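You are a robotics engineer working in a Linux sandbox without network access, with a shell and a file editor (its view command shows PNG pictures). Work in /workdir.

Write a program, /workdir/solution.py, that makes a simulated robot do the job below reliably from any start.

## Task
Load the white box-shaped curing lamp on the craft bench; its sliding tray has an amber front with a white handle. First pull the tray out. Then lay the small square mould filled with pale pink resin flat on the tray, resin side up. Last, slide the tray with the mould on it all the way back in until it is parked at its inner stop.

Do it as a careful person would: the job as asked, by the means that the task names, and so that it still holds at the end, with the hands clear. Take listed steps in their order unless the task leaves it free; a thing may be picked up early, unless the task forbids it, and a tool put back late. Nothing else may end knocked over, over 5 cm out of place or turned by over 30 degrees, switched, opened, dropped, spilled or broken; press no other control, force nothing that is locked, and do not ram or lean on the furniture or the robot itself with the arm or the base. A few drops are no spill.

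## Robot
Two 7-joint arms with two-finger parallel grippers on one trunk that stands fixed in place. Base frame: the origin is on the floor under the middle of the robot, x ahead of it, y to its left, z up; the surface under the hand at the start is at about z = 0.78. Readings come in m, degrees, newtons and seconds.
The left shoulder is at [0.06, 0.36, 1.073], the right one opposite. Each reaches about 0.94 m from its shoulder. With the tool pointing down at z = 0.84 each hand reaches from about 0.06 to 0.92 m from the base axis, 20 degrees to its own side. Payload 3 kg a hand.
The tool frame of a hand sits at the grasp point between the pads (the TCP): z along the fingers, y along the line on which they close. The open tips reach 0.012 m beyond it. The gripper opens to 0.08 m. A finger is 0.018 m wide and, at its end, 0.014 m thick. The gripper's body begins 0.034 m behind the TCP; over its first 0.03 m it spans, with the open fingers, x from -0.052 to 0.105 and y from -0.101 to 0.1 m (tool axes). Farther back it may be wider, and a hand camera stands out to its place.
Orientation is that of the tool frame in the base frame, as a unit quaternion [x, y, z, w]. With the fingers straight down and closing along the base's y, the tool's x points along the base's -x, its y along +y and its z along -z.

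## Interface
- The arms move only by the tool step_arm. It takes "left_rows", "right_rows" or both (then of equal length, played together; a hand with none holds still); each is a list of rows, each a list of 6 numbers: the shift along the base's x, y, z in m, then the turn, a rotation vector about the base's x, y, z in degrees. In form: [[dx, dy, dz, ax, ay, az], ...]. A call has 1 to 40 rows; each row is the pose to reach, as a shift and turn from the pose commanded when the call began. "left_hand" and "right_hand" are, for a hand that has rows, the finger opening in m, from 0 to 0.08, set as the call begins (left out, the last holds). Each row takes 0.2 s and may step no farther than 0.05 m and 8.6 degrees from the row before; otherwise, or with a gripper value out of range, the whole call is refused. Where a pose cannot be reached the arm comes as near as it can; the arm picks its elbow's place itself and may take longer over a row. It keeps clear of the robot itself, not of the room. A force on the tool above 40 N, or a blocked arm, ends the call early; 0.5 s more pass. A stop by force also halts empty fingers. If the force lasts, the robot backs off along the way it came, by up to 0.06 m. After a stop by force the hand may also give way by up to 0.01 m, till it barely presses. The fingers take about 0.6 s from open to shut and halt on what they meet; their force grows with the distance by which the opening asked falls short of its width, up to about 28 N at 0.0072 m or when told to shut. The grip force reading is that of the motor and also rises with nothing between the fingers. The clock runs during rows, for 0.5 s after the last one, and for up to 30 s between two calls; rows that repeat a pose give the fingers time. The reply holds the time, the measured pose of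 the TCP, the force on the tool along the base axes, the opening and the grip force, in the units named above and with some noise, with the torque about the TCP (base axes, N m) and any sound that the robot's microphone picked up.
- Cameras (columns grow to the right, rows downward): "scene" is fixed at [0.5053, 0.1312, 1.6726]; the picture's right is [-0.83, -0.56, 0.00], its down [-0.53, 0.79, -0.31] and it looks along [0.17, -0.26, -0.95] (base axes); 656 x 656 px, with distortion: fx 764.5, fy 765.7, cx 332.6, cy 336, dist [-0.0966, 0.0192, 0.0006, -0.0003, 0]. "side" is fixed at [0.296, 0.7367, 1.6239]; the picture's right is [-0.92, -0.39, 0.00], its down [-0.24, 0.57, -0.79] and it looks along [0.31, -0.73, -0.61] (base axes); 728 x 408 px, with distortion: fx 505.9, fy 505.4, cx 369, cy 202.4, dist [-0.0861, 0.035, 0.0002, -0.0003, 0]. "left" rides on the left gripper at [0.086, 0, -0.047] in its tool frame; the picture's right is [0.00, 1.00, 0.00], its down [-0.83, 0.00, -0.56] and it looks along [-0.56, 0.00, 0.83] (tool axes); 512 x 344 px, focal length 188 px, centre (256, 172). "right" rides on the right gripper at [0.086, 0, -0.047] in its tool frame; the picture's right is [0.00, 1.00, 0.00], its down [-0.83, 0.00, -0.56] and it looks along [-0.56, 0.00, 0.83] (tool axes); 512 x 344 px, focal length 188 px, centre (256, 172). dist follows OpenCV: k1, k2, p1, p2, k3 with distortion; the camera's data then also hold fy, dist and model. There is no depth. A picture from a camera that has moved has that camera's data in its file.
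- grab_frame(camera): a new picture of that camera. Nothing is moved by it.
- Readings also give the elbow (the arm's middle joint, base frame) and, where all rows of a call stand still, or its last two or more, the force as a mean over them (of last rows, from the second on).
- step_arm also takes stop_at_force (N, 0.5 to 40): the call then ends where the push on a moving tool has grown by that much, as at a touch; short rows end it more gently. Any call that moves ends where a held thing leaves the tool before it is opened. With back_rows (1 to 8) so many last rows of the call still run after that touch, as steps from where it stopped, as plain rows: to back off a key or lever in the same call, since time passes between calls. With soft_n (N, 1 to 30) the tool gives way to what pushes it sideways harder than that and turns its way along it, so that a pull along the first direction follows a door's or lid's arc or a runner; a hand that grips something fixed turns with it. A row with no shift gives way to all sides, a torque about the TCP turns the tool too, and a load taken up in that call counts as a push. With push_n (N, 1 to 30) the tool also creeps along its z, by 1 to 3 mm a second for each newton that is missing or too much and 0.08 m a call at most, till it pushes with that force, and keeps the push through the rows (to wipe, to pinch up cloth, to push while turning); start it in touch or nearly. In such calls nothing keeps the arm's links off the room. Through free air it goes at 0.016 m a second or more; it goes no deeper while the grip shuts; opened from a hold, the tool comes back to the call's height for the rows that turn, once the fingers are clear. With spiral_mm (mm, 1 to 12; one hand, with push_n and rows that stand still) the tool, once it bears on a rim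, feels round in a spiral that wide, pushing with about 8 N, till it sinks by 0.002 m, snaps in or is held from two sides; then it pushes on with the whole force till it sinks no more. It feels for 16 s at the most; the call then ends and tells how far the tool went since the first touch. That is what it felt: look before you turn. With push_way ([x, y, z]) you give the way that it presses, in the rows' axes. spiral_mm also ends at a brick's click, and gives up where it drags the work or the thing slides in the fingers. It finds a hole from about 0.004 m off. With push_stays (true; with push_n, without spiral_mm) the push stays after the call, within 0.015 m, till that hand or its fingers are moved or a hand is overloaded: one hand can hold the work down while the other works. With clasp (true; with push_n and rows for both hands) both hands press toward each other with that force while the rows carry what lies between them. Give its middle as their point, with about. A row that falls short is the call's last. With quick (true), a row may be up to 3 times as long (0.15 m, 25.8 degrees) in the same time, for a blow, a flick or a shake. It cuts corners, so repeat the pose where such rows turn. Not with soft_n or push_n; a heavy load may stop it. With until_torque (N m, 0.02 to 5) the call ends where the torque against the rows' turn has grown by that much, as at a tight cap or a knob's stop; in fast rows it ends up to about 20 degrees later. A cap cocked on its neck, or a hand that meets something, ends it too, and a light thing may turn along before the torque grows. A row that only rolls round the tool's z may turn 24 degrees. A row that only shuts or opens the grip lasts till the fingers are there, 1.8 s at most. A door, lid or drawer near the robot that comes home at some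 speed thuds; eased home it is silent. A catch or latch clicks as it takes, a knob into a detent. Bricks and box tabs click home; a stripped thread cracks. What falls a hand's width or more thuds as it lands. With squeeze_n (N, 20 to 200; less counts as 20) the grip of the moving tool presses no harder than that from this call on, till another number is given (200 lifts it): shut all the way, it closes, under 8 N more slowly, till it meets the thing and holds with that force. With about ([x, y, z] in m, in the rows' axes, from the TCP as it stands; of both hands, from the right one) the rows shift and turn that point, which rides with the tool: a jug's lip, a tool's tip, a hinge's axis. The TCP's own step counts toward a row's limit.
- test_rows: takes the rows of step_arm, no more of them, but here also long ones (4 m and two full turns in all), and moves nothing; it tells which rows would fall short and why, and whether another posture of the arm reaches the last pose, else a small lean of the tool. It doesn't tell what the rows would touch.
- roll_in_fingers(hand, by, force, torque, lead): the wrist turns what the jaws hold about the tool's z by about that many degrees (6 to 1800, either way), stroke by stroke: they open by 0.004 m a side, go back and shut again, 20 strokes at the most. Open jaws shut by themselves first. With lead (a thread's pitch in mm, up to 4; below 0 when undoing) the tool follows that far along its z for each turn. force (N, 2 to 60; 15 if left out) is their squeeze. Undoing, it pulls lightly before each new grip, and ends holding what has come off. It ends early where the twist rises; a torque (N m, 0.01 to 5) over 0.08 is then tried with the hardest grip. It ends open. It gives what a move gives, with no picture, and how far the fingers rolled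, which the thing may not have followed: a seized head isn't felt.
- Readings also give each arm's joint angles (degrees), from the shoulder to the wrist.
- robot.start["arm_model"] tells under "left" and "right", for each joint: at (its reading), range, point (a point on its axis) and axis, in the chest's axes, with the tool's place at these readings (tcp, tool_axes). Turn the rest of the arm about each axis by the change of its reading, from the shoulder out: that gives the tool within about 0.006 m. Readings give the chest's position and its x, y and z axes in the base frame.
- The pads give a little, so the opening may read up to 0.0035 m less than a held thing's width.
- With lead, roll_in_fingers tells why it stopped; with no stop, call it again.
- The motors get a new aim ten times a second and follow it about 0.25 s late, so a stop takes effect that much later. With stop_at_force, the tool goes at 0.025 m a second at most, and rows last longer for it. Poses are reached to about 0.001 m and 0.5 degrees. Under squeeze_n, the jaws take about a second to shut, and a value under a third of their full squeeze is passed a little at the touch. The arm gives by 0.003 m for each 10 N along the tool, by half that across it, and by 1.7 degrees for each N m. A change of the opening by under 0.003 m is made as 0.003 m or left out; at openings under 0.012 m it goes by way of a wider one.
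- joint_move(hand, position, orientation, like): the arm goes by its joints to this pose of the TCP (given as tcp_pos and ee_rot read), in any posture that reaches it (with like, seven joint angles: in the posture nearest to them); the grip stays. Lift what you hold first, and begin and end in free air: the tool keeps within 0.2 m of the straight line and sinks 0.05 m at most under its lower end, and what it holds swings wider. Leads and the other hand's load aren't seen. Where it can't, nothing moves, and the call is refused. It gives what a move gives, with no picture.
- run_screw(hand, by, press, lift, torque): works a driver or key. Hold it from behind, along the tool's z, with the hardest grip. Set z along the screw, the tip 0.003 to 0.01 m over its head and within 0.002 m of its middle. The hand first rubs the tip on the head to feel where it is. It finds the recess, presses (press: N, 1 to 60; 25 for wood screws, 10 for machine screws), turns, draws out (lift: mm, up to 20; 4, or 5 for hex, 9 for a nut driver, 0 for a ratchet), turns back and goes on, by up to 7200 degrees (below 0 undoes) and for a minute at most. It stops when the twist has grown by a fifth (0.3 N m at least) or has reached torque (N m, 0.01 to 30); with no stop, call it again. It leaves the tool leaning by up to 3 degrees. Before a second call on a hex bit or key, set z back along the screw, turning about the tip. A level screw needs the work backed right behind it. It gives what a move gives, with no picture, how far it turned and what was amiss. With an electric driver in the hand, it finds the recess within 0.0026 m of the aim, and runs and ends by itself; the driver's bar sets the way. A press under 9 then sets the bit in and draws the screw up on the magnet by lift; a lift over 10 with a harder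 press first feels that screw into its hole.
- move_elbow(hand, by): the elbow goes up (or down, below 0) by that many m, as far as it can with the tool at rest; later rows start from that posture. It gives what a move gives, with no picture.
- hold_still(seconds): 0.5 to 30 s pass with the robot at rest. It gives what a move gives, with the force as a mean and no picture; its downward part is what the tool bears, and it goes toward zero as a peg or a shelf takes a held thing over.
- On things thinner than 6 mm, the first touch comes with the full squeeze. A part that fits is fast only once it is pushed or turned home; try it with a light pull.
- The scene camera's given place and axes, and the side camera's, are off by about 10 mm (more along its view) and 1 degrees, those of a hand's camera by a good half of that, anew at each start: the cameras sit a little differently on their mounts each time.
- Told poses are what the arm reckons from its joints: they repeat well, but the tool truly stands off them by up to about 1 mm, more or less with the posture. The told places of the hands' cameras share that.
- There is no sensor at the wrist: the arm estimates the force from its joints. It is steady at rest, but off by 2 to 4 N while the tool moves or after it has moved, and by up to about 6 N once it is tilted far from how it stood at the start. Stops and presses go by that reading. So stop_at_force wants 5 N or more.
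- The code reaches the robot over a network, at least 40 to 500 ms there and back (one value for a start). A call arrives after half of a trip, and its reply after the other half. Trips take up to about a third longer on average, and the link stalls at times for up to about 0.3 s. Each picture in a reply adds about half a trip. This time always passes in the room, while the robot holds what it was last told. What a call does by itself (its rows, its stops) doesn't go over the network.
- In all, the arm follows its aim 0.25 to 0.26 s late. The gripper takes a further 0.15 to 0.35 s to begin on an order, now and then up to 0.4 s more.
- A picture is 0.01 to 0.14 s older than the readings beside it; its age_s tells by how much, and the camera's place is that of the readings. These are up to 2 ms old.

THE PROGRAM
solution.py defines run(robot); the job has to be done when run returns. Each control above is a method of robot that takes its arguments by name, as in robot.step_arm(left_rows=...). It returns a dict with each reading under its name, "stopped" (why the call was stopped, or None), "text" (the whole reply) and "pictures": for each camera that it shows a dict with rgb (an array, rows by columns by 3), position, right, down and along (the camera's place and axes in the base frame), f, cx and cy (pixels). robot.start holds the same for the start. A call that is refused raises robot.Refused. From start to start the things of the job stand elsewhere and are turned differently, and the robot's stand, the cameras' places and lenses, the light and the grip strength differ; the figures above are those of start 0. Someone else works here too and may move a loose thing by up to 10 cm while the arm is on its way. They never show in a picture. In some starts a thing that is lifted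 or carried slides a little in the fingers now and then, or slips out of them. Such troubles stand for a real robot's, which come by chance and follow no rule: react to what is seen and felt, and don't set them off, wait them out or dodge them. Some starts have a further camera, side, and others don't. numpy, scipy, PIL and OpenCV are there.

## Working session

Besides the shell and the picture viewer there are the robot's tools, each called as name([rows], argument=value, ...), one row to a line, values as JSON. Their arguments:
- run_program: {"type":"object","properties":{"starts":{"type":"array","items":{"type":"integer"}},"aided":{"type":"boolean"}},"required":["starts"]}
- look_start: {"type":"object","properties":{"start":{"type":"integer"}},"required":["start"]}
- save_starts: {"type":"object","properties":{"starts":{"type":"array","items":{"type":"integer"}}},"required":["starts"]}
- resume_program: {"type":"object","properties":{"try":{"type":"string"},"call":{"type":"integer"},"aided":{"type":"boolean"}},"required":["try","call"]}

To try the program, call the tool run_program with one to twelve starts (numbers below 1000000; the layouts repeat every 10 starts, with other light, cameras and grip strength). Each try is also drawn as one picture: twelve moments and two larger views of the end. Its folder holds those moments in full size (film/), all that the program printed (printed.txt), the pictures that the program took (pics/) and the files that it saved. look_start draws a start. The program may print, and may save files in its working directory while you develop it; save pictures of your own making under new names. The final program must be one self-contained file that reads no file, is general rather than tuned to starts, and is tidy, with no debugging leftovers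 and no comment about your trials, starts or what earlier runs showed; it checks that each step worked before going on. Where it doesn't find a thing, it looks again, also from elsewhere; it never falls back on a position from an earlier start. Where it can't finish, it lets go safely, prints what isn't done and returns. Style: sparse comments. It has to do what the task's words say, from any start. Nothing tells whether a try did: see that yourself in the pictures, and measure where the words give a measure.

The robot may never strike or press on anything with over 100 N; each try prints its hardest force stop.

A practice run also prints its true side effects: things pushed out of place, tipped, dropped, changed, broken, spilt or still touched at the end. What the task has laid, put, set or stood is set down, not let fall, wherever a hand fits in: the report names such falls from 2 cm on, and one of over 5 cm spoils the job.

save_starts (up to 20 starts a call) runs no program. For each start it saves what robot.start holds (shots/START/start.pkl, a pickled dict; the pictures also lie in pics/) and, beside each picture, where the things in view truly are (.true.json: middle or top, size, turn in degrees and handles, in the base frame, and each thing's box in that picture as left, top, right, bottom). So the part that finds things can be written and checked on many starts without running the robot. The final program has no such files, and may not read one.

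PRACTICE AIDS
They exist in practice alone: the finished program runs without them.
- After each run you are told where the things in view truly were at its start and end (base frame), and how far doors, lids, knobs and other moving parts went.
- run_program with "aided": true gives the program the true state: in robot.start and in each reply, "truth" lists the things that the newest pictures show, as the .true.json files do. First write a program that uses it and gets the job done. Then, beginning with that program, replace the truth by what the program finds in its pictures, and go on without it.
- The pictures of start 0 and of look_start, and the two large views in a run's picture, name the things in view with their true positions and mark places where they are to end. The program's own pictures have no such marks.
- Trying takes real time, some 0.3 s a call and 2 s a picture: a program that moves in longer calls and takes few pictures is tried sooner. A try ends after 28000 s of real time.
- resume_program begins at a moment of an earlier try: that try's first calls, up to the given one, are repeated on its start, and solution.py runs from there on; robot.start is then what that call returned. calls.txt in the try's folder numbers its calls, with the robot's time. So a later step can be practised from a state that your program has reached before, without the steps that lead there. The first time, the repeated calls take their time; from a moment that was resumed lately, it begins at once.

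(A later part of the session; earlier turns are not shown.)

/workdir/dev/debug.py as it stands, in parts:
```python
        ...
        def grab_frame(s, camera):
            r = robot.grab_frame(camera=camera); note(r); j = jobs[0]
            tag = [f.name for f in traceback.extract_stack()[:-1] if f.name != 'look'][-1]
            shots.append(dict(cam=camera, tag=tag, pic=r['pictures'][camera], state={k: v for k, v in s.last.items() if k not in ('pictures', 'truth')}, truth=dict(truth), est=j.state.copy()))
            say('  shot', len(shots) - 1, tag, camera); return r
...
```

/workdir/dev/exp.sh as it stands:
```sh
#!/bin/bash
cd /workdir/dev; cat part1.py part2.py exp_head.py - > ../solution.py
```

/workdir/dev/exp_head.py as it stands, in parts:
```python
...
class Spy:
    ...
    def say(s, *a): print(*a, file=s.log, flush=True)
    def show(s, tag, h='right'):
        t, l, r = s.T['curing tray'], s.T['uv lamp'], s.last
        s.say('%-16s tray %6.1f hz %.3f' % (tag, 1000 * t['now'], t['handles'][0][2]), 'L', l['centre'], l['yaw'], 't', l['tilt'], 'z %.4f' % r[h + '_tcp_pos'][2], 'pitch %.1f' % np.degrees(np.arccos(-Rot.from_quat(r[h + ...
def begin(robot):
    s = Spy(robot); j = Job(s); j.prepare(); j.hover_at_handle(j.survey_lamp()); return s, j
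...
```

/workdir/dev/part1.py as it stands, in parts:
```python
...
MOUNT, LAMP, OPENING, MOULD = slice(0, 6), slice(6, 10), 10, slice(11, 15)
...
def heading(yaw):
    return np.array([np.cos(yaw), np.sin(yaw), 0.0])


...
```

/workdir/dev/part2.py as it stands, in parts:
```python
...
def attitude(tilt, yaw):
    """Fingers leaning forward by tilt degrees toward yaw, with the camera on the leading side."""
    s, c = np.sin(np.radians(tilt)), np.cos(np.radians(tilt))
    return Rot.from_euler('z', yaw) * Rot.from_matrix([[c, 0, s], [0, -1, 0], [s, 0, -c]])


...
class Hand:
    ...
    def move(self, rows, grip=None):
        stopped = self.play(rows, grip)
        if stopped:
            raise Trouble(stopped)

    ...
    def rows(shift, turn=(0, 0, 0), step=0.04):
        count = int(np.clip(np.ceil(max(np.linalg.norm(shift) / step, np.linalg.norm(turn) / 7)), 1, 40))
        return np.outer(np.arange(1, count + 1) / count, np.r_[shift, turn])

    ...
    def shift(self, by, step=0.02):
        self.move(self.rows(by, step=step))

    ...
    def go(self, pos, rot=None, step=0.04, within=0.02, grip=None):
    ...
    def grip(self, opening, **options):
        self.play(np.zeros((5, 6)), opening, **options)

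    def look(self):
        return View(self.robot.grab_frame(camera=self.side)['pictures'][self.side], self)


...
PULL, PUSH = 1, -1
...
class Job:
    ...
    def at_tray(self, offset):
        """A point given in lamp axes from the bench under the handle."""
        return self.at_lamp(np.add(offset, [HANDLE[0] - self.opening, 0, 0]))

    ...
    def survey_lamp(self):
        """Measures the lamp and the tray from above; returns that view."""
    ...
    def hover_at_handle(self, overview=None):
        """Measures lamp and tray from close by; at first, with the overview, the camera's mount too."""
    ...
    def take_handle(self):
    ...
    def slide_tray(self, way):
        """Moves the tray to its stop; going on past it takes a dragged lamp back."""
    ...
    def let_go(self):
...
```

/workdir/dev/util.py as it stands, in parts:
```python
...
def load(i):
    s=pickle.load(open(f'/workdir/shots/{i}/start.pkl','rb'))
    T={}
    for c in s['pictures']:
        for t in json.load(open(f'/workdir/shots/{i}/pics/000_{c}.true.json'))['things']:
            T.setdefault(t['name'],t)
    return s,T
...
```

```bash
cd /workdir; cat dev/part1.py
```

```text
"""Load the curing lamp: pull its tray out, lay the resin mould on it, slide the tray home."""
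from collections import namedtuple

import cv2
import numpy as np
from scipy.spatial.transform import Rotation as Rot

# Lamp frame: origin on the bench under the middle of the front face, x into the lamp, z up.
BENCH = 0.78
LAMP_TOP = 0.083
BUTTON = np.array([0.035, -0.045])
HANDLE = np.array([-0.029, 0.0, 0.03])
TRAVEL = 0.115
BED_Z = 0.009
MOULD_Z = 0.011

# What is known is one vector: the hand camera's mounting error (shift, turn), the lamp's
# pose (x, y, z, yaw), how far the tray is out, and the mould's pose.
MOUNT, LAMP, OPENING, MOULD = slice(0, 6), slice(6, 10), 10, slice(11, 15)
STATE_SIZE = 15


def luma(colours):
    return colours.mean(-1)


def paleness(colours):
    return colours[..., 2] - colours[..., 0]


def pinkness(colours):
    return colours[..., 0] - 1.5 * colours[..., 1] + 0.5 * colours[..., 2]


CHANNELS = {
    'dark': lambda rgb: -luma(rgb),
    'light': luma,
    'pink': pinkness,
    'pale': lambda rgb: rgb[..., 2] - 0.6 * rgb[..., 0],
    'grey': lambda rgb: 100 * paleness(np.log(rgb + 8)),
    'amber': lambda rgb: -0.3 * rgb[..., 1] - 0.7 * rgb[..., 2],
}


def heading(yaw):
    return np.array([np.cos(yaw), np.sin(yaw), 0.0])


def place(points, pose):
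    c, s = np.cos(pose[3]), np.sin(pose[3])
    return np.asarray(points) @ np.array([[c, s, 0], [-s, c, 0], [0, 0, 1]]) + pose[:3]


def unplace(points, pose):
    c, s = np.cos(pose[3]), np.sin(pose[3])
    return (np.asarray(points) - pose[:3]) @ np.array([[c, -s, 0], [s, c, 0], [0, 0, 1]])


def block(lo, hi, radius=0.0):
    """Points that span a box with rounded edges."""
    lo, hi = np.array(lo) + radius, np.array(hi) - radius
    corners = lo + np.array(list(np.ndindex(2, 2, 2))) * (hi - lo)
    if not radius:
        return corners
    k = np.arange(80) + 0.5
    z, turn = 1 - k / 40, k * np.pi * (3 - np.sqrt(5))
    ball = np.c_[np.sqrt(1 - z * z) * np.cos(turn), np.sqrt(1 - z * z) * np.sin(turn), z]
    return (corners[:, None] + radius * np.r_[ball, np.eye(3), -np.eye(3)]).reshape(-1, 3)


def ring(radius, count=24):
    turn = np.arange(count) * 2 * np.pi / count
    return radius * np.c_[np.cos(turn), np.sin(turn)]


def drum(centre, radius, *heights):
    return np.concatenate([np.c_[centre + ring(radius), np.full(24, z)] for z in heights])


# A part is a convex body that is higher in its colour channel than what surrounds it.
Part = namedtuple('Part', 'carrier points channel shortest keep', defaults=(0.0, None))


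def pair(part):
    return [part, part._replace(points=part.points * [1, -1, 1])]


def hood_side(p):
    return (abs(p[:, 1]) > 0.07) & (p[:, 0] > 0.012) & (p[:, 0] < 0.1)


def post_side(p):
    return (abs(p[:, 1]) > 0.085) & (p[:, 0] < 0.01) & (p[:, 2] > 0.006) & (p[:, 2] < 0.052)


def upper_half(p):
    return p[:, 2] > 0.025


BODY = [
    Part('lamp', block([0.0251, -0.0047, 0.0827], [0.0446, 0.0446, 0.0827]), 'dark', 0.005),
    Part('lamp', drum(BUTTON, 0.0107, 0.0827, 0.0865), 'pink'),
    Part('lamp', block([0, -0.09, 0.062], [0.15, 0.09, 0.0805], 0.0075), 'pale', 0.02, hood_side),
    *pair(Part('lamp', block([0.0006, 0.07, 0], [0.05, 0.0896, 0.058], 0.002), 'pale', 0.02, post_side)),
]
TRAY = [
    Part('tray', block([-0.034, -0.021, 0.025], [-0.024, 0.021, 0.035], 0.005), 'pale', 0.02),
    *pair(Part('tray', block([-0.025, 0.02, 0.025], [-0.003, 0.03, 0.035], 0.005), 'pale', 0.008)),
    Part('tray', block([-0.0068, -0.0733, 0.008], [-0.0033, 0.0733, 0.057], 0.0015), 'amber', 0.01, upper_half),
]
PADS = pair(Part('hand', block([-0.009, 0.0406, -0.0047], [0.009, 0.0496, 0.0102]), 'dark', 0.004))
SHELL = Part('mould', block([-0.025, -0.025, 0], [0.025, 0.025, 0.0104], 0.0025), 'grey', 0.02)
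RESIN = Part('mould', drum(np.zeros(2), 0.019, MOULD_Z), 'pink')
GLOSS = Part('mould', drum(np.zeros(2), 0.0195, 0.0105), 'light')

Edges = namedtuple('Edges', 'part points pixels normals')


def sample(image, pixels):
    at = np.asarray(pixels, np.float32)
    return cv2.remap(image, at[..., 0], at[..., 1], cv2.INTER_LINEAR, borderMode=cv2.BORDER_REPLICATE)


def behind(points, eye, lo, hi):
    """Which points a box hides from the eye."""
    ray = eye - points
    ray[abs(ray) < 1e-9] = 1e-9
    a, b = (lo - points) / ray, (hi - points) / ray
    near, far = np.minimum(a, b).max(-1), np.maximum(a, b).min(-1)
    return (far > np.maximum(near, 0)) & (near < 1)


class View:
    """A picture and its camera; that of the working hand also knows where the fingers are."""

    def __init__(self, picture, hand=None):
        self.picture = picture
        self.rgb = np.asarray(picture['rgb'], np.float32)[..., :3].copy()
        self.origin = np.array(picture['position'], float)
        self.axes = np.array([picture['right'], picture['down'], picture['along']], float)
        self.on_hand = hand is not None
        if hand is not None:
            self.tcp, self.tool, self.gap = hand.pos, hand.rot.as_matrix(), hand.gap
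        self.channels = {}

    def channel(self, name):
        if name not in self.channels:
            self.channels[name] = CHANNELS[name](cv2.GaussianBlur(self.rgb, (0, 0), 0.7))
        return self.channels[name]

    def eye(self, state):
        return self.origin + state[:3] @ self.axes * self.on_hand

    def camera_axes(self, state):
        return self.axes.T @ cv2.Rodrigues(state[3:6] * self.on_hand)[0]

    def project(self, points, state):
        q = (points - self.eye(state)) @ self.camera_axes(state)
        depth = np.maximum(q[..., 2], 1e-3)
        x, y = q[..., 0] / depth, q[..., 1] / depth
        p = self.picture
        if p.get('dist') is not None:
            k1, k2, p1, p2, k3 = p['dist']
            r = np.minimum(x * x + y * y, 1.5)
            gain = 1 + r * (k1 + r * (k2 + r * k3))
            x, y = (x * gain + 2 * p1 * x * y + p2 * (r + 2 * x * x),
                    y * gain + 2 * p2 * x * y + p1 * (r + 2 * y * y))
        return np.stack([p['f'] * x + p['cx'], p.get('fy', p['f']) * y + p['cy']], -1)

    def shows(self, points, state, past_fingers=True):
        pixels = self.project(points, state)
        height, width = self.rgb.shape[:2]
        seen = ((pixels > 3) & (pixels < [width - 4, height - 4])).all(-1)
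        if self.on_hand and past_fingers:
            local, eye = (points - self.tcp) @ self.tool, (self.eye(state) - self.tcp) @ self.tool
            half = self.gap / 2
            for flip in ([1, 1, 1], [1, -1, 1]):
                for lo, hi in (([-0.01, half - 0.001, -0.008], [0.01, half + 0.016, 0.012]),
                               ([-0.011, half + 0.008, -0.05], [0.011, 0.1, -0.005]),
                               ([-0.05, 0.0, -0.1], [0.028, 0.1, -0.035])):
                    seen &= ~behind(local * flip, eye * flip, lo, hi)
        return seen

    def world(self, carrier, points, state):
        if carrier == 'hand':
            return self.tcp + points @ self.tool.T
        if carrier == 'mould':
            return place(points, state[MOULD])
        return place(points - [state[OPENING] * (carrier == 'tray'), 0, 0], state[LAMP])

    def outline(self, part, state):
        """Points on the part's visible silhouette, with its outward normals in the picture."""
        pixels = self.project(self.world(part.carrier, part.points, state), state)
        hull = cv2.convexHull(pixels.astype(np.float32), returnPoints=False).ravel()
        middle = pixels[hull].mean(0)
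        points, normals = [np.zeros((0, 3))], [np.zeros((0, 2))]
        for a, b in zip(hull, np.roll(hull, -1)):
            span, run = part.points[b] - part.points[a], pixels[b] - pixels[a]
            length = np.hypot(*run)
            if length < 0.5 or np.linalg.norm(span) < part.shortest:
                continue
            count = int(np.clip(length // 4, 1, 24))
            t = 0.5 + ((np.arange(count) + 0.5) / count - 0.5) * max(0.0, 1 - 4 / length)
            normal = np.array([run[1], -run[0]]) / length
            points.append(part.points[a] + t[:, None] * span)
            normals.append(np.tile(normal * np.sign(normal @ (pixels[a] - middle)), (count, 1)))
        points, normals = np.concatenate(points), np.concatenate(normals)
        world = self.world(part.carrier, points, state)
        seen = self.shows(world, state, part.carrier != 'hand')
        if part.keep:
            seen &= part.keep(points)
        if part.carrier != 'hand' and state[LAMP].any():
            local, eye = unplace(world, state[LAMP]), unplace(self.eye(state), state[LAMP])
            out = state[OPENING]
            if part.points[:, 2].max() < 0.07:
                seen &= ~behind(local, eye, [0, -0.088, 0.062], [0.15, 0.088, 0.082])
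            if part.channel != 'amber':
                seen &= ~behind(local, eye, [-0.008 - out, -0.074, 0.006], [-0.002 - out, 0.074, 0.058])
        return Edges(part, points[seen], self.project(world[seen], state), normals[seen])

    def outlines(self, parts, state):
        return [e for e in (self.outline(part, state) for part in parts) if len(e.points)]

    def snap(self, edges, reach):
        """The strongest fitting step in the picture near each outline point."""
        t = np.arange(-reach - 1, reach + 1.01, 0.5)
        profile = sample(self.channel(edges.part.channel),
                         edges.pixels[:, None] + t[:, None] * edges.normals[:, None])
        step, t = profile[:, :-4] - profile[:, 4:], t[2:-2]
        peak = (step[:, 1:-1] >= step[:, :-2]) & (step[:, 1:-1] >= step[:, 2:])
        merit = peak * step[:, 1:-1] * np.exp(-0.5 * (t[1:-1] / reach) ** 2)
        k, row = merit.argmax(1) + 1, np.arange(len(step))
        a, b, c = step[row, k - 1], step[row, k], step[row, k + 1]
        offset = t[k] + 0.25 * np.clip((a - c) / np.minimum(a - 2 * b + c, -1e-6), -1, 1)
        return offset, merit.max(1) > 3

    def support(self, parts, state):
        """How many outline points lie on an edge of the picture, and how many were looked at."""
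        hits = total = 0
        for edges in self.outlines(parts, state):
            offset, found = self.snap(edges, 4)
            hits += int((found & (abs(offset) < 1.5)).sum())
            total += len(found)
        return hits, total

    def confirms(self, parts, state, share=0.6, least=12):
        hits, total = self.support(parts, state)
        return hits >= max(least, share * total)

    def best_shift(self, parts, state, shifts, width=2.0):
        """Which of the shifts lays the parts' outlines best on the picture."""
        score = np.zeros(len(shifts))
        for edges in self.outlines(parts, state):
            world = self.world(edges.part.carrier, edges.points, state)
            pixels = self.project(world + shifts[:, None], state)
            image = self.channel(edges.part.channel)
            step = sample(image, pixels - width * edges.normals) - sample(image, pixels + width * edges.normals)
            score += np.tanh(step / 30).sum(1)
        return int(score.argmax())

    def plan(self, state, lo, hi, z, cell):
        """Log colours of the level at height z as a map (rows along x), and where they are seen."""
        x, y = np.meshgrid(np.arange(lo[0], hi[0], cell), np.arange(lo[1], hi[1], cell), indexing='ij')
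        points = np.stack([x, y, np.full_like(x, z)], -1)
        colours = sample(cv2.GaussianBlur(self.rgb, (0, 0), 0.8), self.project(points, state))
        return np.log(colours + 8), self.shows(points, state)


def spread(mount=0.0, lamp=0.0, opening=0.0, mould=0.0):
    sigma = np.zeros(STATE_SIZE)
    sigma[MOUNT], sigma[LAMP], sigma[OPENING], sigma[MOULD] = mount, lamp, opening, mould
    return sigma


def fit(views, parts, state, sigma, reaches=(8, 5, 3, 2), prior=None):
    """Adjusts the entries of the state that have a spread, till the outlines lie on the edges."""
    prior = state if prior is None else prior
    state, free = state.copy(), np.flatnonzero(sigma)
    for reach in reaches:
        matches = []
        for view in views:
            for edges in view.outlines(parts, state):
                offset, found = view.snap(edges, reach)
                target = edges.pixels + offset[:, None] * edges.normals
                matches.append((view, edges.part.carrier, edges.points[found], target[found], edges.normals[found]))
        if not matches:
            break

        def misses(s):
            return np.concatenate([((view.project(view.world(carrier, points, s), s) - target) * normals).sum(1)
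                                   for view, carrier, points, target, normals in matches])

        miss = misses(state)
        slope = np.stack([(misses(state + nudge) - miss) / 1e-5 for nudge in 1e-5 * np.eye(STATE_SIZE)[free]], 1)
        stiffness, change = sigma[free] ** -2.0, np.zeros(len(free))
        for scale in (1.0, 0.5, 0.3, 0.3, 0.3):
            weighted = slope.T / (1 + ((miss + slope @ change) / (scale * reach)) ** 2)
            change = -np.linalg.solve(weighted @ slope + np.diag(stiffness),
                                      weighted @ miss + stiffness * (state - prior)[free])
        state[free] += change
    return state


def scan_opening(view, state, lo, hi):
    """The state with the tray moved, by lo to hi, to where the picture shows it."""
    state, outs = state.copy(), np.arange(lo, hi, 0.0005)
    state[OPENING] += outs[view.best_shift(TRAY, state, -outs[:, None] * heading(state[LAMP][3]))]
    return state


def peaks(image, seen, small, large, count):
    """The cells where a blob of about this size stands out most."""
    blob = cv2.GaussianBlur(image, (0, 0), small) - cv2.GaussianBlur(image, (0, 0), large)
    cells = np.argwhere(seen & (blob >= cv2.dilate(blob, np.ones((7, 7), np.uint8))))
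    return cells[np.argsort(-blob[tuple(cells.T)])[:count]]


def probe(colours, cells, offsets, yaws, cell):
    """Colours at a pattern of offsets, by candidate, yaw and offset."""
    c, s = np.cos(yaws)[:, None], np.sin(yaws)[:, None]
    x, y = np.asarray(offsets).T / cell
    at = cells[:, None, None, ::-1] + np.stack([s * x + c * y, c * x - s * y], -1)
    return sample(colours, at.reshape(len(cells), -1, 2)).reshape(*at.shape[:3], 3)


def spot_lamp(view, state):
    """The lamp's rough pose, from the pink button and the black display on its plain white top."""
    lo, bench, cell = np.array([0.15, -0.8]), state[LAMP][2], 0.0025
    colours, seen = view.plan(state, lo, [1.25, 0.8], bench + LAMP_TOP, cell)
    cells = peaks(pinkness(colours), seen, 2.0, 6.0, 80)
    if not len(cells):
        return -1.0, None
    yaws = np.radians(np.arange(-180, 180, 2.5))

    def at(points):
        return probe(colours, cells, np.array(points) - BUTTON, yaws, cell)

    top = at([(x, y) for x in (0.014, 0.056) for y in np.linspace(-0.06, 0.06, 7)]
             + [(0.035, y) for y in (-0.068, -0.02, 0.062)])
    white = np.median(top, 2)
    display = at([(0.031, y) for y in (0.006, 0.02, 0.034)])
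    button = at(BUTTON + ring(0.006, 8))
    dark = luma(white) - luma(display).max(-1)
    pink = np.median(pinkness(button), -1) - pinkness(white)
    plain = abs(top - white[:, :, None]).max((-1, -2))
    score = np.min([dark / 0.6, pink / 0.15, 2 - plain / 0.4, 2 - abs(paleness(white)) / 0.4], 0) + 0.05 * dark
    k, j = np.unravel_index(score.argmax(), score.shape)
    near = np.cos(yaws - yaws[j]) > 0.9
    good = near & (score[k] > score[k, j] - 0.2)
    pose = np.r_[lo + cells[k] * cell, bench, np.angle(np.exp(1j * yaws[good]).sum())]
    pose[:3] = place(np.r_[-BUTTON, 0], pose)
    return score[k, j], pose


def spot_moulds(view, state, lo=(0.15, -0.7), hi=(1.0, 0.7)):
    """Rough poses of pale squares of the mould's size with a pinkish middle, the likeliest first."""
    bench, cell = state[LAMP][2], 0.002
    colours, seen = view.plan(state, lo, hi, bench + MOULD_Z, cell)
    cells = peaks(paleness(colours), seen, 8.0, 20.0, 40)
    if not len(cells):
        return []
    around = np.array(list(np.ndindex(7, 7))) - 3
    cells = (cells[:, None] + around).reshape(-1, 2)
    yaws = np.radians(np.arange(-45, 45, 6))

    def sides(distance, spots):
        pattern = [np.array([distance, t]) @ [[c, s], [-s, c]]
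                   for c, s in ((1, 0), (0, 1), (-1, 0), (0, -1)) for t in spots]
        return probe(colours, cells, pattern, yaws, cell).reshape(len(cells), len(yaws), 4, len(spots), 3)

    rim, outside = sides(0.021, (-0.02, -0.01, 0.01, 0.02)), sides(0.034, (-0.016, 0.0, 0.016))
    disc = probe(colours, cells, np.r_[ring(0.0145, 12), ring(0.006, 4)], yaws[:1], cell)
    shell = np.median(rim.reshape(len(cells), len(yaws), -1, 3), 2)
    steps = np.sort(paleness(rim).min(-1) - paleness(outside).mean(-1), -1)
    stands_out = (steps[..., 0] + 2 * steps[..., 1] + steps[..., 2]) / 4
    pink = np.median(pinkness(disc), -1) - pinkness(shell)
    odd = np.maximum(luma(shell) - luma(disc).min(-1) - 0.2, 0) + np.maximum(pink - 0.3, 0)
    odd += np.maximum(abs(paleness(shell) + 0.05) - 0.3, 0)
    odd += np.maximum(abs(paleness(disc).mean(-1) - paleness(shell)) - 0.15, 0)
    score = np.minimum(stands_out, 0.5) / 0.3 + np.clip(pink, -0.05, 0.08) / 0.1 - odd / 0.2
    found = []
    for k in np.argsort(-score.max(1)):
        pose = np.r_[lo + cells[k] * cell, bench, yaws[score[k].argmax()]]
        if score[k].max() < 0.2:
            break
        if all(np.hypot(*(pose - other)[:2]) > 0.04 for _, other in found):
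            found.append((score[k].max(), pose))
    return found
```

```bash
cd /workdir; dev/exp.sh <<'E'
def run(robot):
    s, j = begin(robot); h = j.hand
    T = lambda: s.T['curing tray']['now']
    j.slide_tray(PULL); j.hover_at_handle(j.survey_lamp()); j.take_handle()
    h.move(h.rows(-0.008 * j.inward, step=0.003)); j.let_go(); j.hover_at_handle(j.survey_lamp()); s.show('slippy')
    rot = attitude(0, j.yaw + h.sign * np.pi / 2)
    h.go(j.at_tray([0.024, 0, 0.1]), rot, grip=0.024)
    h.go(j.at_tray([0.024, 0, 0.055]), rot, 0.008, 0.001); s.show('down')
    h.grip(0.0, squeeze_n=200); h.look(); s.show('pinch')
    for d in (0.002, 0.001, 0.001, 0.001, 0.001):
        h.move(h.rows([0, 0, -d], step=0.001)); s.show('press')
        h.move(h.rows(0.004 * j.inward, step=0.002)); s.show('  push')
    for k in range(3):
        h.move(h.rows(0.015 * j.inward, step=0.003)); s.show('  push')
    robot.grab_frame(camera='scene'); h.look()
    for k in range(4):
        h.move(h.rows(-0.015 * j.inward, step=0.003)); s.show('  pull')
    h.shift([0, 0, 0.005], 0.001); h.grip(0.024); h.shift([0, 0, 0.06]); s.show('free')
E
```

```text
(no output)
```

run_program(starts=[3,28], aided=true)

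```text
start 3: the program ran to its end; ended at 101 s after 79 calls; force stops 0; side effects: none; picture: runs/019_start3/film.png
truly, at the start (base frame, m): curing tray middle [0.894, -0.05, 0.797], slid to 0.0 (shut 0.0, open 0.115); filled resin mould middle [0.46, -0.019, 0.785], turned 148.0 degrees; curing tray bed top [0.915, -0.05, 0.789], turned -90.0 degrees; heart bead board middle [0.652, 0.175, 0.783], turned -76.0 degrees; label roll middle [0.688, 0.268, 0.805], turned -90.0 degrees; fish bead board middle [0.672, 0.075, 0.783], turned -109.0 degrees; label roll middle [0.638, 0.32, 0.805], turned -90.0 degrees; heat press heat dial middle [0.782, 0.176, 0.838], turned to 0.0 degrees (shut 0.0, open 180.0); rubber stamp middle [0.645, -0.36, 0.812], turned -112.0 degrees; brooch middle [0.642, -0.27, 0.785], turned -90.0 degrees; heat press switch middle [0.774, 0.315, 0.83], turned to -0.0 degrees (shut 0.0, open 20.0); spent label roll middle [0.648, 0.388, 0.805], turned -90.0 degrees; ink pad middle [0.73, -0.38, 0.787], turned -81.0 degrees; bangle middle [0.69, -0.2, 0.786], turned -90.0 degrees; order card middle [0.69, -0.5, 0.78], turned -90.0 degrees; ultrasonic cleaner start button middle [0.814, -0.328, 0.828], slid to -0.0 (shut 0.0, open 0.002)
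truly, at the end (base frame, m): curing tray middle [0.776, -0.051, 0.797], slid to 0.0765 (shut 0.0, open 0.115); filled resin mould middle [0.46, -0.019, 0.785], turned 148.0 degrees; curing tray bed top [0.797, -0.051, 0.789], turned -91.0 degrees; uv lamp start button middle [0.853, -0.097, 0.865], slid to -0.0 (shut 0.0, open 0.002); uv lamp middle [0.893, -0.052, 0.822], turned -91.0 degrees; fish bead board middle [0.672, 0.075, 0.783], turned -109.0 degrees; bangle middle [0.69, -0.2, 0.786], turned -90.0 degrees; heat press heat dial middle [0.782, 0.176, 0.838], turned to 0.0 degrees (shut 0.0, open 180.0); brooch middle [0.642, -0.27, 0.785], turned -90.0 degrees; heart bead board middle [0.652, 0.175, 0.783], turned -76.0 degrees; ultrasonic cleaner start button middle [0.814, -0.328, 0.828], slid to -0.0 (shut 0.0, open 0.002); ultrasonic cleaner lid middle [0.894, -0.3, 0.869], turned to -0.0 degrees (shut 0.0, open 100.0); ultrasonic cleaner middle [0.89, -0.3, 0.823], turned -90.0 degrees; uv lamp cord middle [1.05, -0.088, 0.81]; label roll middle [0.688, 0.268, 0.805], turned -90.0 degrees; rubber stamp middle [0.645, -0.36, 0.812], turned -112.0 degrees
truly, parts that move: curing tray slides from 0 (shut) to 115 (open) mm: 0 at the start, 0 to 114.5 on the way, 76.5 at the end; heat press heat dial turns from 0 (shut) to 180 (open) degrees: 0 at the start, 0 to 0 on the way, 0 at the end; heat press switch turns from 0 (shut) to 20 (open) degrees: -0 at the start, -0 to -0 on the way, -0 at the end; ultrasonic cleaner start button slides from 0 (shut) to 2 (open) mm: -0 at the start, -0 to -0 on the way, -0 at the end; press lever turns from 0 (shut) to 32 (open) degrees: -0 at the start, -0 to -0 on the way, -0 at the end; calculator clear key slides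 from 0 (shut) to 2 (open) mm: -0 at the start, -0 to -0 on the way, -0 at the end; ultrasonic cleaner lid turns from 0 (shut) to 100 (open) degrees: -0 at the start, -0 to -0 on the way, -0 at the end; uv lamp start button slides from 0 (shut) to 2 (open) mm: -0 at the start, -0 to -0 on the way, -0 at the end

start 28: the program ran to its end; ended at 117 s after 85 calls; force stops 0; side effects: uv lamp was pushed out of place; picture: runs/019_start28/film.png
truly, at the start (base frame, m): curing tray middle [0.944, -0.05, 0.797], slid to 0.0 (shut 0.0, open 0.115); filled resin mould middle [0.554, -0.043, 0.785], turned -21.0 degrees; heart bead board middle [0.702, 0.175, 0.783], turned -76.0 degrees; label roll middle [0.738, 0.268, 0.805], turned -90.0 degrees; label roll middle [0.688, 0.32, 0.805], turned -90.0 degrees; fish bead board middle [0.722, 0.075, 0.783], turned -109.0 degrees; heat press heat dial middle [0.832, 0.176, 0.838], turned to 0.0 degrees (shut 0.0, open 180.0); spent label roll middle [0.698, 0.388, 0.805], turned -90.0 degrees; heat press switch middle [0.824, 0.315, 0.83], turned to -0.0 degrees (shut 0.0, open 20.0); brooch middle [0.692, -0.27, 0.785], turned -90.0 degrees; rubber stamp middle [0.695, -0.36, 0.812], turned -112.0 degrees; bangle middle [0.74, -0.2, 0.786], turned -90.0 degrees; pin back middle [0.71, 0.475, 0.786], turned -90.0 degrees; heat press middle [0.933, 0.24, 0.821], turned -90.0 degrees; ink pad middle [0.78, -0.38, 0.787], turned -81.0 degrees; ultrasonic cleaner start button middle [0.864, -0.328, 0.828], slid to -0.0 (shut 0.0, open 0.002)
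truly, at the end (base frame, m): curing tray middle [0.786, -0.052, 0.797], slid to 0.1002 (shut 0.0, open 0.115); filled resin mould middle [0.554, -0.043, 0.785], turned -21.0 degrees; curing tray bed top [0.807, -0.053, 0.789], turned -92.0 degrees; uv lamp start button middle [0.885, -0.101, 0.865], slid to -0.0 (shut 0.0, open 0.002); fish bead board middle [0.722, 0.075, 0.783], turned -109.0 degrees; bangle middle [0.74, -0.2, 0.786], turned -90.0 degrees; uv lamp middle [0.927, -0.058, 0.822], turned -92.0 degrees; heat press heat dial middle [0.832, 0.176, 0.838], turned to 0.0 degrees (shut 0.0, open 180.0); brooch middle [0.692, -0.27, 0.785], turned -90.0 degrees; heart bead board middle [0.702, 0.175, 0.783], turned -76.0 degrees; ultrasonic cleaner start button middle [0.864, -0.328, 0.828], slid to -0.0 (shut 0.0, open 0.002); ultrasonic cleaner lid middle [0.944, -0.3, 0.869], turned to -0.0 degrees (shut 0.0, open 100.0); ultrasonic cleaner middle [0.94, -0.3, 0.823], turned -90.0 degrees; rubber stamp middle [0.695, -0.36, 0.812], turned -112.0 degrees; label roll middle [0.738, 0.268, 0.805], turned -90.0 degrees; ink pad middle [0.78, -0.38, 0.787], turned -81.0 degrees
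truly, parts that move: curing tray slides from 0 (shut) to 115 (open) mm: 0 at the start, 0 to 103.4 on the way, 100.2 at the end; heat press heat dial turns from 0 (shut) to 180 (open) degrees: 0 at the start, 0 to 0 on the way, 0 at the end; heat press switch turns from 0 (shut) to 20 (open) degrees: -0 at the start, -0 to -0 on the way, -0 at the end; ultrasonic cleaner start button slides from 0 (shut) to 2 (open) mm: -0 at the start, -0 to -0 on the way, -0 at the end; press lever turns from 0 (shut) to 32 (open) degrees: -0 at the start, -0 to -0 on the way, -0 at the end; ultrasonic cleaner lid turns from 0 (shut) to 100 (open) degrees: -0 at the start, -0 to -0 on the way, -0 at the end; uv lamp start button slides from 0 (shut) to 2 (open) mm: -0 at the start, -0 to -0 on the way, -0 at the end
```

```bash
cd /workdir; for d in runs/019*; do echo $d; cat $d/log.txt; ls $d/pics | tail -8; done
```

```text
runs/019_start28
slippy           tray  103.4 hz 0.810 L [0.947, -0.056, 0.822] -92.0 t 0 z 0.8513 pitch 40.2 F [-2.4, -1.9, -0.2] Ty -0.18 g 0.0799 0.1 
down             tray  103.4 hz 0.810 L [0.947, -0.056, 0.822] -92.0 t 0 z 0.8368 pitch 0.3 F [-1.9, -1.0, 1.5] Ty -0.34 g 0.0237 0.0 
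pinch            tray  102.5 hz 0.810 L [0.947, -0.056, 0.822] -92.0 t 0 z 0.8369 pitch 0.3 F [-0.2, -1.4, 1.2] Ty -0.15 g 0.0059 31.9 
press            tray  102.5 hz 0.810 L [0.947, -0.056, 0.822] -92.0 t 0 z 0.8369 pitch 0.3 F [-2.2, -2.4, 4.5] Ty -0.1 g 0.0059 31.1 
  push           tray  102.4 hz 0.810 L [0.951, -0.056, 0.822] -92.0 t 0 z 0.8368 pitch 0.2 F [-3.2, -2.3, 4.0] Ty -0.19 g 0.0059 30.5 
press            tray  102.4 hz 0.810 L [0.951, -0.056, 0.822] -92.0 t 0 z 0.8368 pitch 0.2 F [-2.9, -2.6, 5.7] Ty -0.15 g 0.0059 31.0 
  push           tray  102.3 hz 0.810 L [0.955, -0.056, 0.822] -92.0 t 0 z 0.8367 pitch 0.3 F [-2.7, -1.2, 5.7] Ty -0.04 g 0.0059 30.7 
press            tray  102.3 hz 0.810 L [0.955, -0.056, 0.822] -92.0 t 0 z 0.8364 pitch 0.4 F [-2.0, -0.5, 7.0] Ty -0.08 g 0.0059 31.4 
  push           tray  102.1 hz 0.809 L [0.959, -0.056, 0.822] -92.0 t 0 z 0.8361 pitch 0.3 F [-3.9, -0.2, 7.0] Ty -0.2 g 0.0059 31.1 
press            tray  102.0 hz 0.809 L [0.96, -0.056, 0.823] -92.0 t 1 z 0.8355 pitch 0.5 F [-4.6, -0.7, 8.4] Ty -0.36 g 0.0059 31.2 
  push           tray  101.9 hz 0.809 L [0.963, -0.056, 0.822] -92.0 t 0 z 0.8358 pitch 0.3 F [-4.3, -1.3, 7.2] Ty -0.27 g 0.0059 31.5 
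press            tray  101.8 hz 0.808 L [0.963, -0.056, 0.823] -92.0 t 1 z 0.8352 pitch 0.4 F [-4.8, -1.9, 7.6] Ty -0.35 g 0.0059 31.0 
  push           tray  101.5 hz 0.808 L [0.967, -0.056, 0.823] -92.0 t 1 z 0.8351 pitch 0.3 F [-4.6, -1.1, 8.6] Ty -0.29 g 0.0059 30.5 
  push           tray   99.8 hz 0.808 L [0.979, -0.056, 0.823] -92.0 t 1 z 0.8348 pitch 0.3 F [-4.4, -0.3, 9.0] Ty -0.15 g 0.0059 31.5 
  push           tray   99.0 hz 0.809 L [0.985, -0.056, 0.822] -92.0 t 1 z 0.8352 pitch 0.3 F [-4.7, -0.1, 7.7] Ty -0.28 g 0.0056 31.1 
  push           tray   98.6 hz 0.809 L [0.985, -0.056, 0.823] -92.0 t 1 z 0.8350 pitch 0.2 F [-3.6, 0.1, 8.5] Ty -0.19 g 0.0056 31.2 
  pull           tray   98.4 hz 0.808 L [0.971, -0.058, 0.823] -92.0 t 1 z 0.8343 pitch 0.4 F [3.7, -0.7, 4.6] Ty -0.12 g 0.0059 30.8 
  pull           tray   98.6 hz 0.808 L [0.956, -0.058, 0.823] -92.0 t 1 z 0.8339 pitch 0.5 F [3.7, -2.0, 4.7] Ty 0.04 g 0.0059 31.6 
  pull           tray   99.0 hz 0.808 L [0.942, -0.058, 0.823] -92.0 t 1 z 0.8337 pitch 0.6 F [4.0, -3.3, 4.8] Ty -0.05 g 0.0059 31.2 
  pull           tray   99.8 hz 0.807 L [0.928, -0.058, 0.823] -92.0 t 1 z 0.8333 pitch 0.5 F [3.6, -2.2, 5.6] Ty -0.16 g 0.0059 31.0 
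free             tray  100.2 hz 0.810 L [0.927, -0.058, 0.822] -92.0 t 0 z 0.8949 pitch 0.0 F [-0.5, -1.0, -0.7] Ty -0.19 g 0.0237 0.0 
072_right.json
072_right.png
077_right.json
077_right.png
094_scene.json
094_scene.png
095_right.json
095_right.png
runs/019_start3
slippy           tray  114.5 hz 0.810 L [0.924, -0.051, 0.822] -90.0 t 0 z 0.8511 pitch 40.4 F [1.1, -0.7, -1.4] Ty 0.02 g 0.0797 0.1 
down             tray  114.5 hz 0.810 L [0.924, -0.051, 0.822] -90.0 t 0 z 0.8367 pitch 0.3 F [0.0, -0.2, -0.4] Ty -0.02 g 0.0239 0.0 
pinch            tray  113.8 hz 0.810 L [0.925, -0.051, 0.822] -90.0 t 0 z 0.8367 pitch 0.3 F [-1.1, -0.6, -0.3] Ty -0.12 g 0.0056 22.9 
press            tray  113.8 hz 0.810 L [0.925, -0.051, 0.822] -90.0 t 0 z 0.8367 pitch 0.4 F [-2.1, -1.4, 3.0] Ty -0.06 g 0.0056 23.2 
  push           tray  113.7 hz 0.810 L [0.928, -0.052, 0.822] -91.0 t 0 z 0.8368 pitch 0.1 F [-3.0, 0.7, 2.9] Ty -0.01 g 0.0059 22.8 
press            tray  113.7 hz 0.810 L [0.928, -0.052, 0.822] -91.0 t 0 z 0.8367 pitch 0.1 F [-2.9, 1.1, 4.1] Ty -0.02 g 0.0059 22.7 
  push           tray  113.5 hz 0.810 L [0.932, -0.051, 0.822] -91.0 t 0 z 0.8366 pitch 0.3 F [-3.5, 0.1, 4.3] Ty -0.04 g 0.0059 23.6 
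press            tray  113.4 hz 0.810 L [0.932, -0.051, 0.822] -91.0 t 0 z 0.8363 pitch 0.3 F [-3.6, 0.8, 4.7] Ty -0.07 g 0.0059 23.2 
  push           tray  113.1 hz 0.810 L [0.935, -0.051, 0.822] -90.0 t 0 z 0.8364 pitch 0.3 F [-4.1, 1.2, 5.8] Ty -0.11 g 0.0059 22.8 
press            tray  112.9 hz 0.809 L [0.936, -0.051, 0.822] -91.0 t 0 z 0.8357 pitch 0.4 F [-4.7, 0.8, 6.2] Ty -0.17 g 0.0059 23.3 
  push           tray  112.3 hz 0.809 L [0.939, -0.051, 0.822] -91.0 t 0 z 0.8356 pitch 0.3 F [-5.2, 0.3, 5.9] Ty -0.19 g 0.0059 23.0 
press            tray  112.0 hz 0.808 L [0.939, -0.051, 0.823] -91.0 t 1 z 0.8351 pitch 0.4 F [-4.7, 0.6, 6.6] Ty -0.21 g 0.0059 23.0 
  push           tray  108.0 hz 0.808 L [0.939, -0.051, 0.823] -91.0 t 1 z 0.8349 pitch 0.3 F [-5.8, -0.1, 7.1] Ty -0.35 g 0.0059 23.2 
  push           tray   99.5 hz 0.808 L [0.945, -0.051, 0.823] -90.0 t 1 z 0.8351 pitch 0.4 F [-4.3, 1.0, 7.6] Ty -0.29 g 0.0059 22.9 
  push           tray   89.6 hz 0.809 L [0.95, -0.051, 0.822] -90.0 t 0 z 0.8357 pitch 0.3 F [-4.5, 0.8, 7.3] Ty -0.05 g 0.0059 22.5 
  push           tray   74.9 hz 0.810 L [0.951, -0.051, 0.822] -90.0 t 0 z 0.8364 pitch 0.3 F [-5.6, 2.1, 7.9] Ty -0.05 g 0.0059 23.2 
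  pull           tray   75.0 hz 0.809 L [0.939, -0.052, 0.823] -90.0 t 1 z 0.8353 pitch 0.5 F [2.7, 0.0, 5.9] Ty -0.19 g 0.0059 22.8 
  pull           tray   75.2 hz 0.808 L [0.924, -0.052, 0.823] -91.0 t 1 z 0.8349 pitch 0.6 F [3.7, -0.2, 5.8] Ty -0.21 g 0.0059 23.5 
  pull           tray   75.5 hz 0.809 L [0.909, -0.052, 0.823] -91.0 t 1 z 0.8350 pitch 0.5 F [4.6, 0.7, 5.0] Ty -0.01 g 0.0059 22.6 
  pull           tray   76.4 hz 0.808 L [0.895, -0.052, 0.823] -91.0 t 1 z 0.8343 pitch 0.7 F [3.1, -0.1, 4.8] Ty -0.23 g 0.0059 22.8 
free             tray   76.5 hz 0.810 L [0.893, -0.052, 0.822] -91.0 t 0 z 0.8957 pitch 0.4 F [-0.2, 1.0, -0.1] Ty -0.04 g 0.0239 0.0 
064_right.json
064_right.png
069_right.json
069_right.png
086_scene.json
086_scene.png
087_right.json
087_right.png
```

```bash
cd /workdir; python3 - <<'P'
import json,glob,pickle
seen={}
for d in sorted(glob.glob('runs/0*_start*')):
    try: S=pickle.load(open(d+'/shots.pkl','rb'))
    except Exception: continue
    k=int(d.split('start')[1])%10
    for s in S:
        t=s.get('truth',{})
        if 'uv lamp' in t: seen.setdefault(k,t['uv lamp']['centre']); break
print(sorted(seen.items()))
S=pickle.load(open('runs/013_start5/shots.pkl','rb'))
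for n,t in S[-1]['truth'].items():
    if 'press' in n or 'uv' in n or 'ultra' in n or 'board' in n or 'roll' in n: print(n,{k:v for k,v in t.items() if k not in('name','box')})
st=pickle.load(open('shots/5/start.pkl','rb')); print(st['arm_model']['left'])
P
ls runs/019_start3/film
```

```text
[(0, [0.985, -0.05, 0.822]), (1, [0.935, -0.1, 0.822]), (2, [0.935, 0.0, 0.822]), (3, [0.935, -0.05, 0.822]), (4, [0.935, -0.05, 0.822]), (5, [0.935, -0.05, 0.822]), (6, [0.935, -0.1, 0.822]), (7, [0.935, -0.1, 0.822]), (8, [0.985, -0.05, 0.822]), (9, [0.935, 0.0, 0.822])]
label roll {'centre': [0.688, 0.268, 0.805], 'size': [0.056, 0.056, 0.05], 'yaw': -90.0, 'tilt': 0, 'foot_top_z': [0.78, 0.83]}
heat press switch {'centre': [0.774, 0.315, 0.83], 'handles': [[0.782, 0.315, 0.835]], 'moves': 'turns', 'axis': [0.0, 1.0, 0.0], 'pivot': [0.775, 0.315, 0.825], 'now': -0.0, 'shut_open': [0.0, 20.0]}
spent label roll {'centre': [0.648, 0.388, 0.805], 'size': [0.024, 0.024, 0.05], 'yaw': -90.0, 'tilt': 0, 'foot_top_z': [0.78, 0.83]}
heat press heat dial {'centre': [0.782, 0.176, 0.838], 'handles': [[0.782, 0.176, 0.842]], 'moves': 'turns', 'axis': [0.0, 0.0, -1.0], 'pivot': [0.782, 0.176, 0.825], 'now': 0.0, 'shut_open': [0.0, 180.0]}
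heart bead board {'centre': [0.652, 0.175, 0.783], 'size': [0.075, 0.075, 0.005], 'yaw': -76.0, 'tilt': 0, 'foot_top_z': [0.78, 0.785]}
ultrasonic cleaner start button {'centre': [0.814, -0.328, 0.828], 'handles': [[0.814, -0.328, 0.83]], 'moves': 'slides', 'axis': [0.0, 0.0, -1.0], 'now': -0.0, 'shut_open': [0.0, 0.002]}
fish bead board {'centre': [0.672, 0.075, 0.783], 'size': [0.075, 0.075, 0.005], 'yaw': -109.0, 'tilt': 0, 'foot_top_z': [0.78, 0.785]}
ultrasonic cleaner lid {'centre': [0.894, -0.3, 0.869], 'handles': [[0.814, -0.3, 0.872]], 'moves': 'turns', 'axis': [0.0, 1.0, 0.0], 'pivot': [0.975, -0.3, 0.868], 'now': -0.0, 'shut_open': [0.0, 100.0]}
ultrasonic cleaner {'centre': [0.89, -0.3, 0.823], 'size': [0.144, 0.18, 0.085], 'yaw': -90.0, 'tilt': 0, 'foot_top_z': [0.78, 0.865]}
press lever {'centre': [0.783, 0.58, 0.996], 'handles': [[0.71, 0.58, 1.047]], 'moves': 'turns', 'axis': [0.0, -1.0, 0.0], 'pivot': [0.89, 0.58, 0.921], 'now': -0.0, 'shut_open': [0.0, 32.0]}
uv lamp start button {'centre': [0.896, -0.104, 0.865], 'handles': [[0.896, -0.104, 0.867]], 'moves': 'slides', 'axis': [0.0, 0.0, -1.0], 'now': -0.0, 'shut_open': [0.0, 0.002]}
uv lamp {'centre': [0.939, -0.062, 0.822], 'size': [0.18, 0.15, 0.084], 'yaw': -93.0, 'tilt': 0, 'foot_top_z': [0.78, 0.863]}
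uv lamp cord {'centre': [1.08, -0.1, 0.807], 'corners': [[1.108, -0.109, 0.867], [1.013, -0.066, 0.795], [1.015, -0.072, 0.791], [1.105, -0.129, 0.806]], 'top_z': 0.88}
heat press {'centre': [0.883, 0.24, 0.821], 'size': [0.204, 0.267, 0.082], 'yaw': -90.0, 'tilt': 0, 'foot_top_z': [0.78, 0.862]}
uv lamp plug {'centre': [1.118, -0.11, 0.91], 'size': [0.036, 0.04, 0.043], 'yaw': -90.0, 'tilt': 90, 'foot_top_z': [0.89, 0.93]}
heat press cord {'centre': [1.074, 0.138, 0.807], 'corners': [[1.107, 0.122, 0.874], [1.0, 0.17, 0.795], [1.0, 0.17, 0.795], [1.104, 0.111, 0.81]], 'top_z': 0.88}
{'at': [6.87, 4.47, 2.91, 114.9, -0.24, 60.67, 9.87], 'range': [[-164.0, 164.0], [-99.0, 99.0], [-164.0, 164.0], [6.0, 174.0], [-164.0, 164.0], [-33.0, 179.0], [-209.0, 119.0]], 'point': [[0.06, 0.36, 0.0], [0.06, 0.36, 0.0], [0.0845, 0.3571, 0.315], [0.1655, 0.3431, 0.3086], [0.5351, 0.2789, 0.1922], [0.5351, 0.2789, 0.1922], [0.6217, 0.2638, 0.0852]], 'axis': [[0.0, 0.0, -1.0], [0.1197, 0.9928, 0.0], [-0.0774, 0.0093, -0.997], [0.1698, 0.9855, -0.004], [-0.8586, 0.1499, 0.4903], [0.1718, 0.9851, -0.0003], [0.0006, 0.0002, 1.0]], 'slides': [False, False, False, False, False, False, False], 'tcp': [0.6217, 0.2637, -0.0148], 'tool_axes': [[-1.0, 0.0004, 0.0006], [0.0004, 1.0, -0.0002], [-0.0006, -0.0002, -1.0]]}
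00_0s.png
01_12s.png
02_18s.png
03_28s.png
04_40s.png
05_51s.png
06_57s.png
07_70s.png
08_80s.png
09_89s.png
10_94s.png
11_101s.png
```

View /workdir/start0/pics/000_side.png

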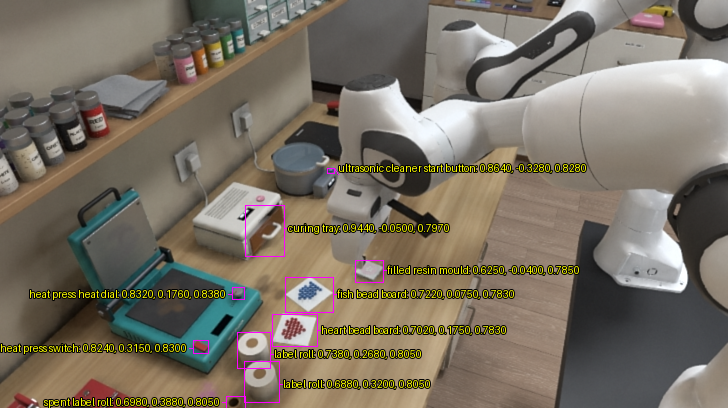

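View /workdir/runs/019_start3/pics/064_right.png

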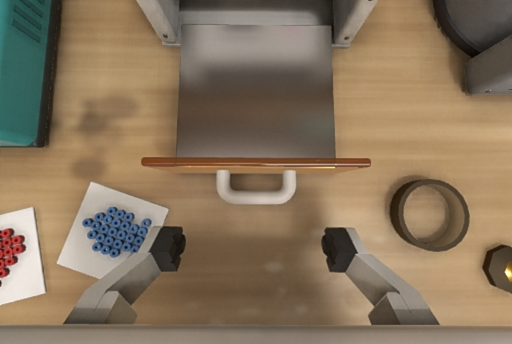

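```bash
cd /workdir; dev/exp.sh <<'E'
def run(robot):
    s, j = begin(robot); h = j.hand
    T = lambda: s.T['curing tray']['now']
    def show(tag):
        s.say('%-10s t %.1f open %5.1f lamp %5.1f' % (tag, s.last['clock'], 1e3 * T(), 1e3 * (h.pos[0] + T() - base)), s.T['uv lamp']['centre'], s.T['uv lamp']['yaw'], 'hz', s.T['curing tray']['handles'][0][2], s.last[h.side + '_force'], *[x for x in s.last['text'].split('\n') if 'heard' in x])
    def path(a, b, step, way, tips):
        n = int(np.ceil(abs(b - a) / step)); rows = []
        depth = lambda o: min((0.00048 if way > 0 else 0.00056) / (0.025 + o), 0.008)
        for o in a + (b - a) * np.arange(1, n + 1) / n:
            rows.append(np.r_[-(o - a) * j.inward - [0, 0, depth(o) - depth(a)], (np.interp(o, *tips) - np.interp(a, *tips)) * heading(j.yaw + np.pi / 2)])
        return np.array(rows), depth(a), depth(b)
    base = None
    for name, step, stops in (('v50', 0.01, [0.112]), ('v30', 0.006, [0.112]), ('v40x3', 0.008, [0.05, 0.08, 0.112])):
        j.take_handle(); j.home = None
        if base is None: base = h.pos[0] + T()
        tips = ([0.03, 0.112], [0, 6]); a = 0.0; show('== ' + name)
        h.move(h.rows([0, 0, -0.008], step=0.003))
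        for b in stops:
            rows, _, d = path(a, b, step, 1, tips); h.move(rows); a = b; show('pull')
            if b < 0.11: h.look()
        h.move(h.rows([0, 0, d - 0.001] + 0.0008 * j.inward)); show('eased')
        j.let_go(); j.state[OPENING] = T(); j.hover_at_handle(j.survey_lamp()); j.take_handle(); j.home = None; show('again')
        a = T(); rows, d0, d1 = path(a, 0.004, step, -1, ([0, 1], [0, 0]))
        h.move(h.rows([0, 0, -d0], 5 * heading(j.yaw + np.pi / 2), 0.002)); show('press'); h.move(rows); show('push')
        h.move(h.rows((T() + 0.001) * j.inward, step=0.001)); h.move(h.rows([0, 0, d1 - 0.001])); show('home')
        j.let_go(); j.state[OPENING] = T(); j.hover_at_handle(j.survey_lamp())
E
```

```text
(no output)
```

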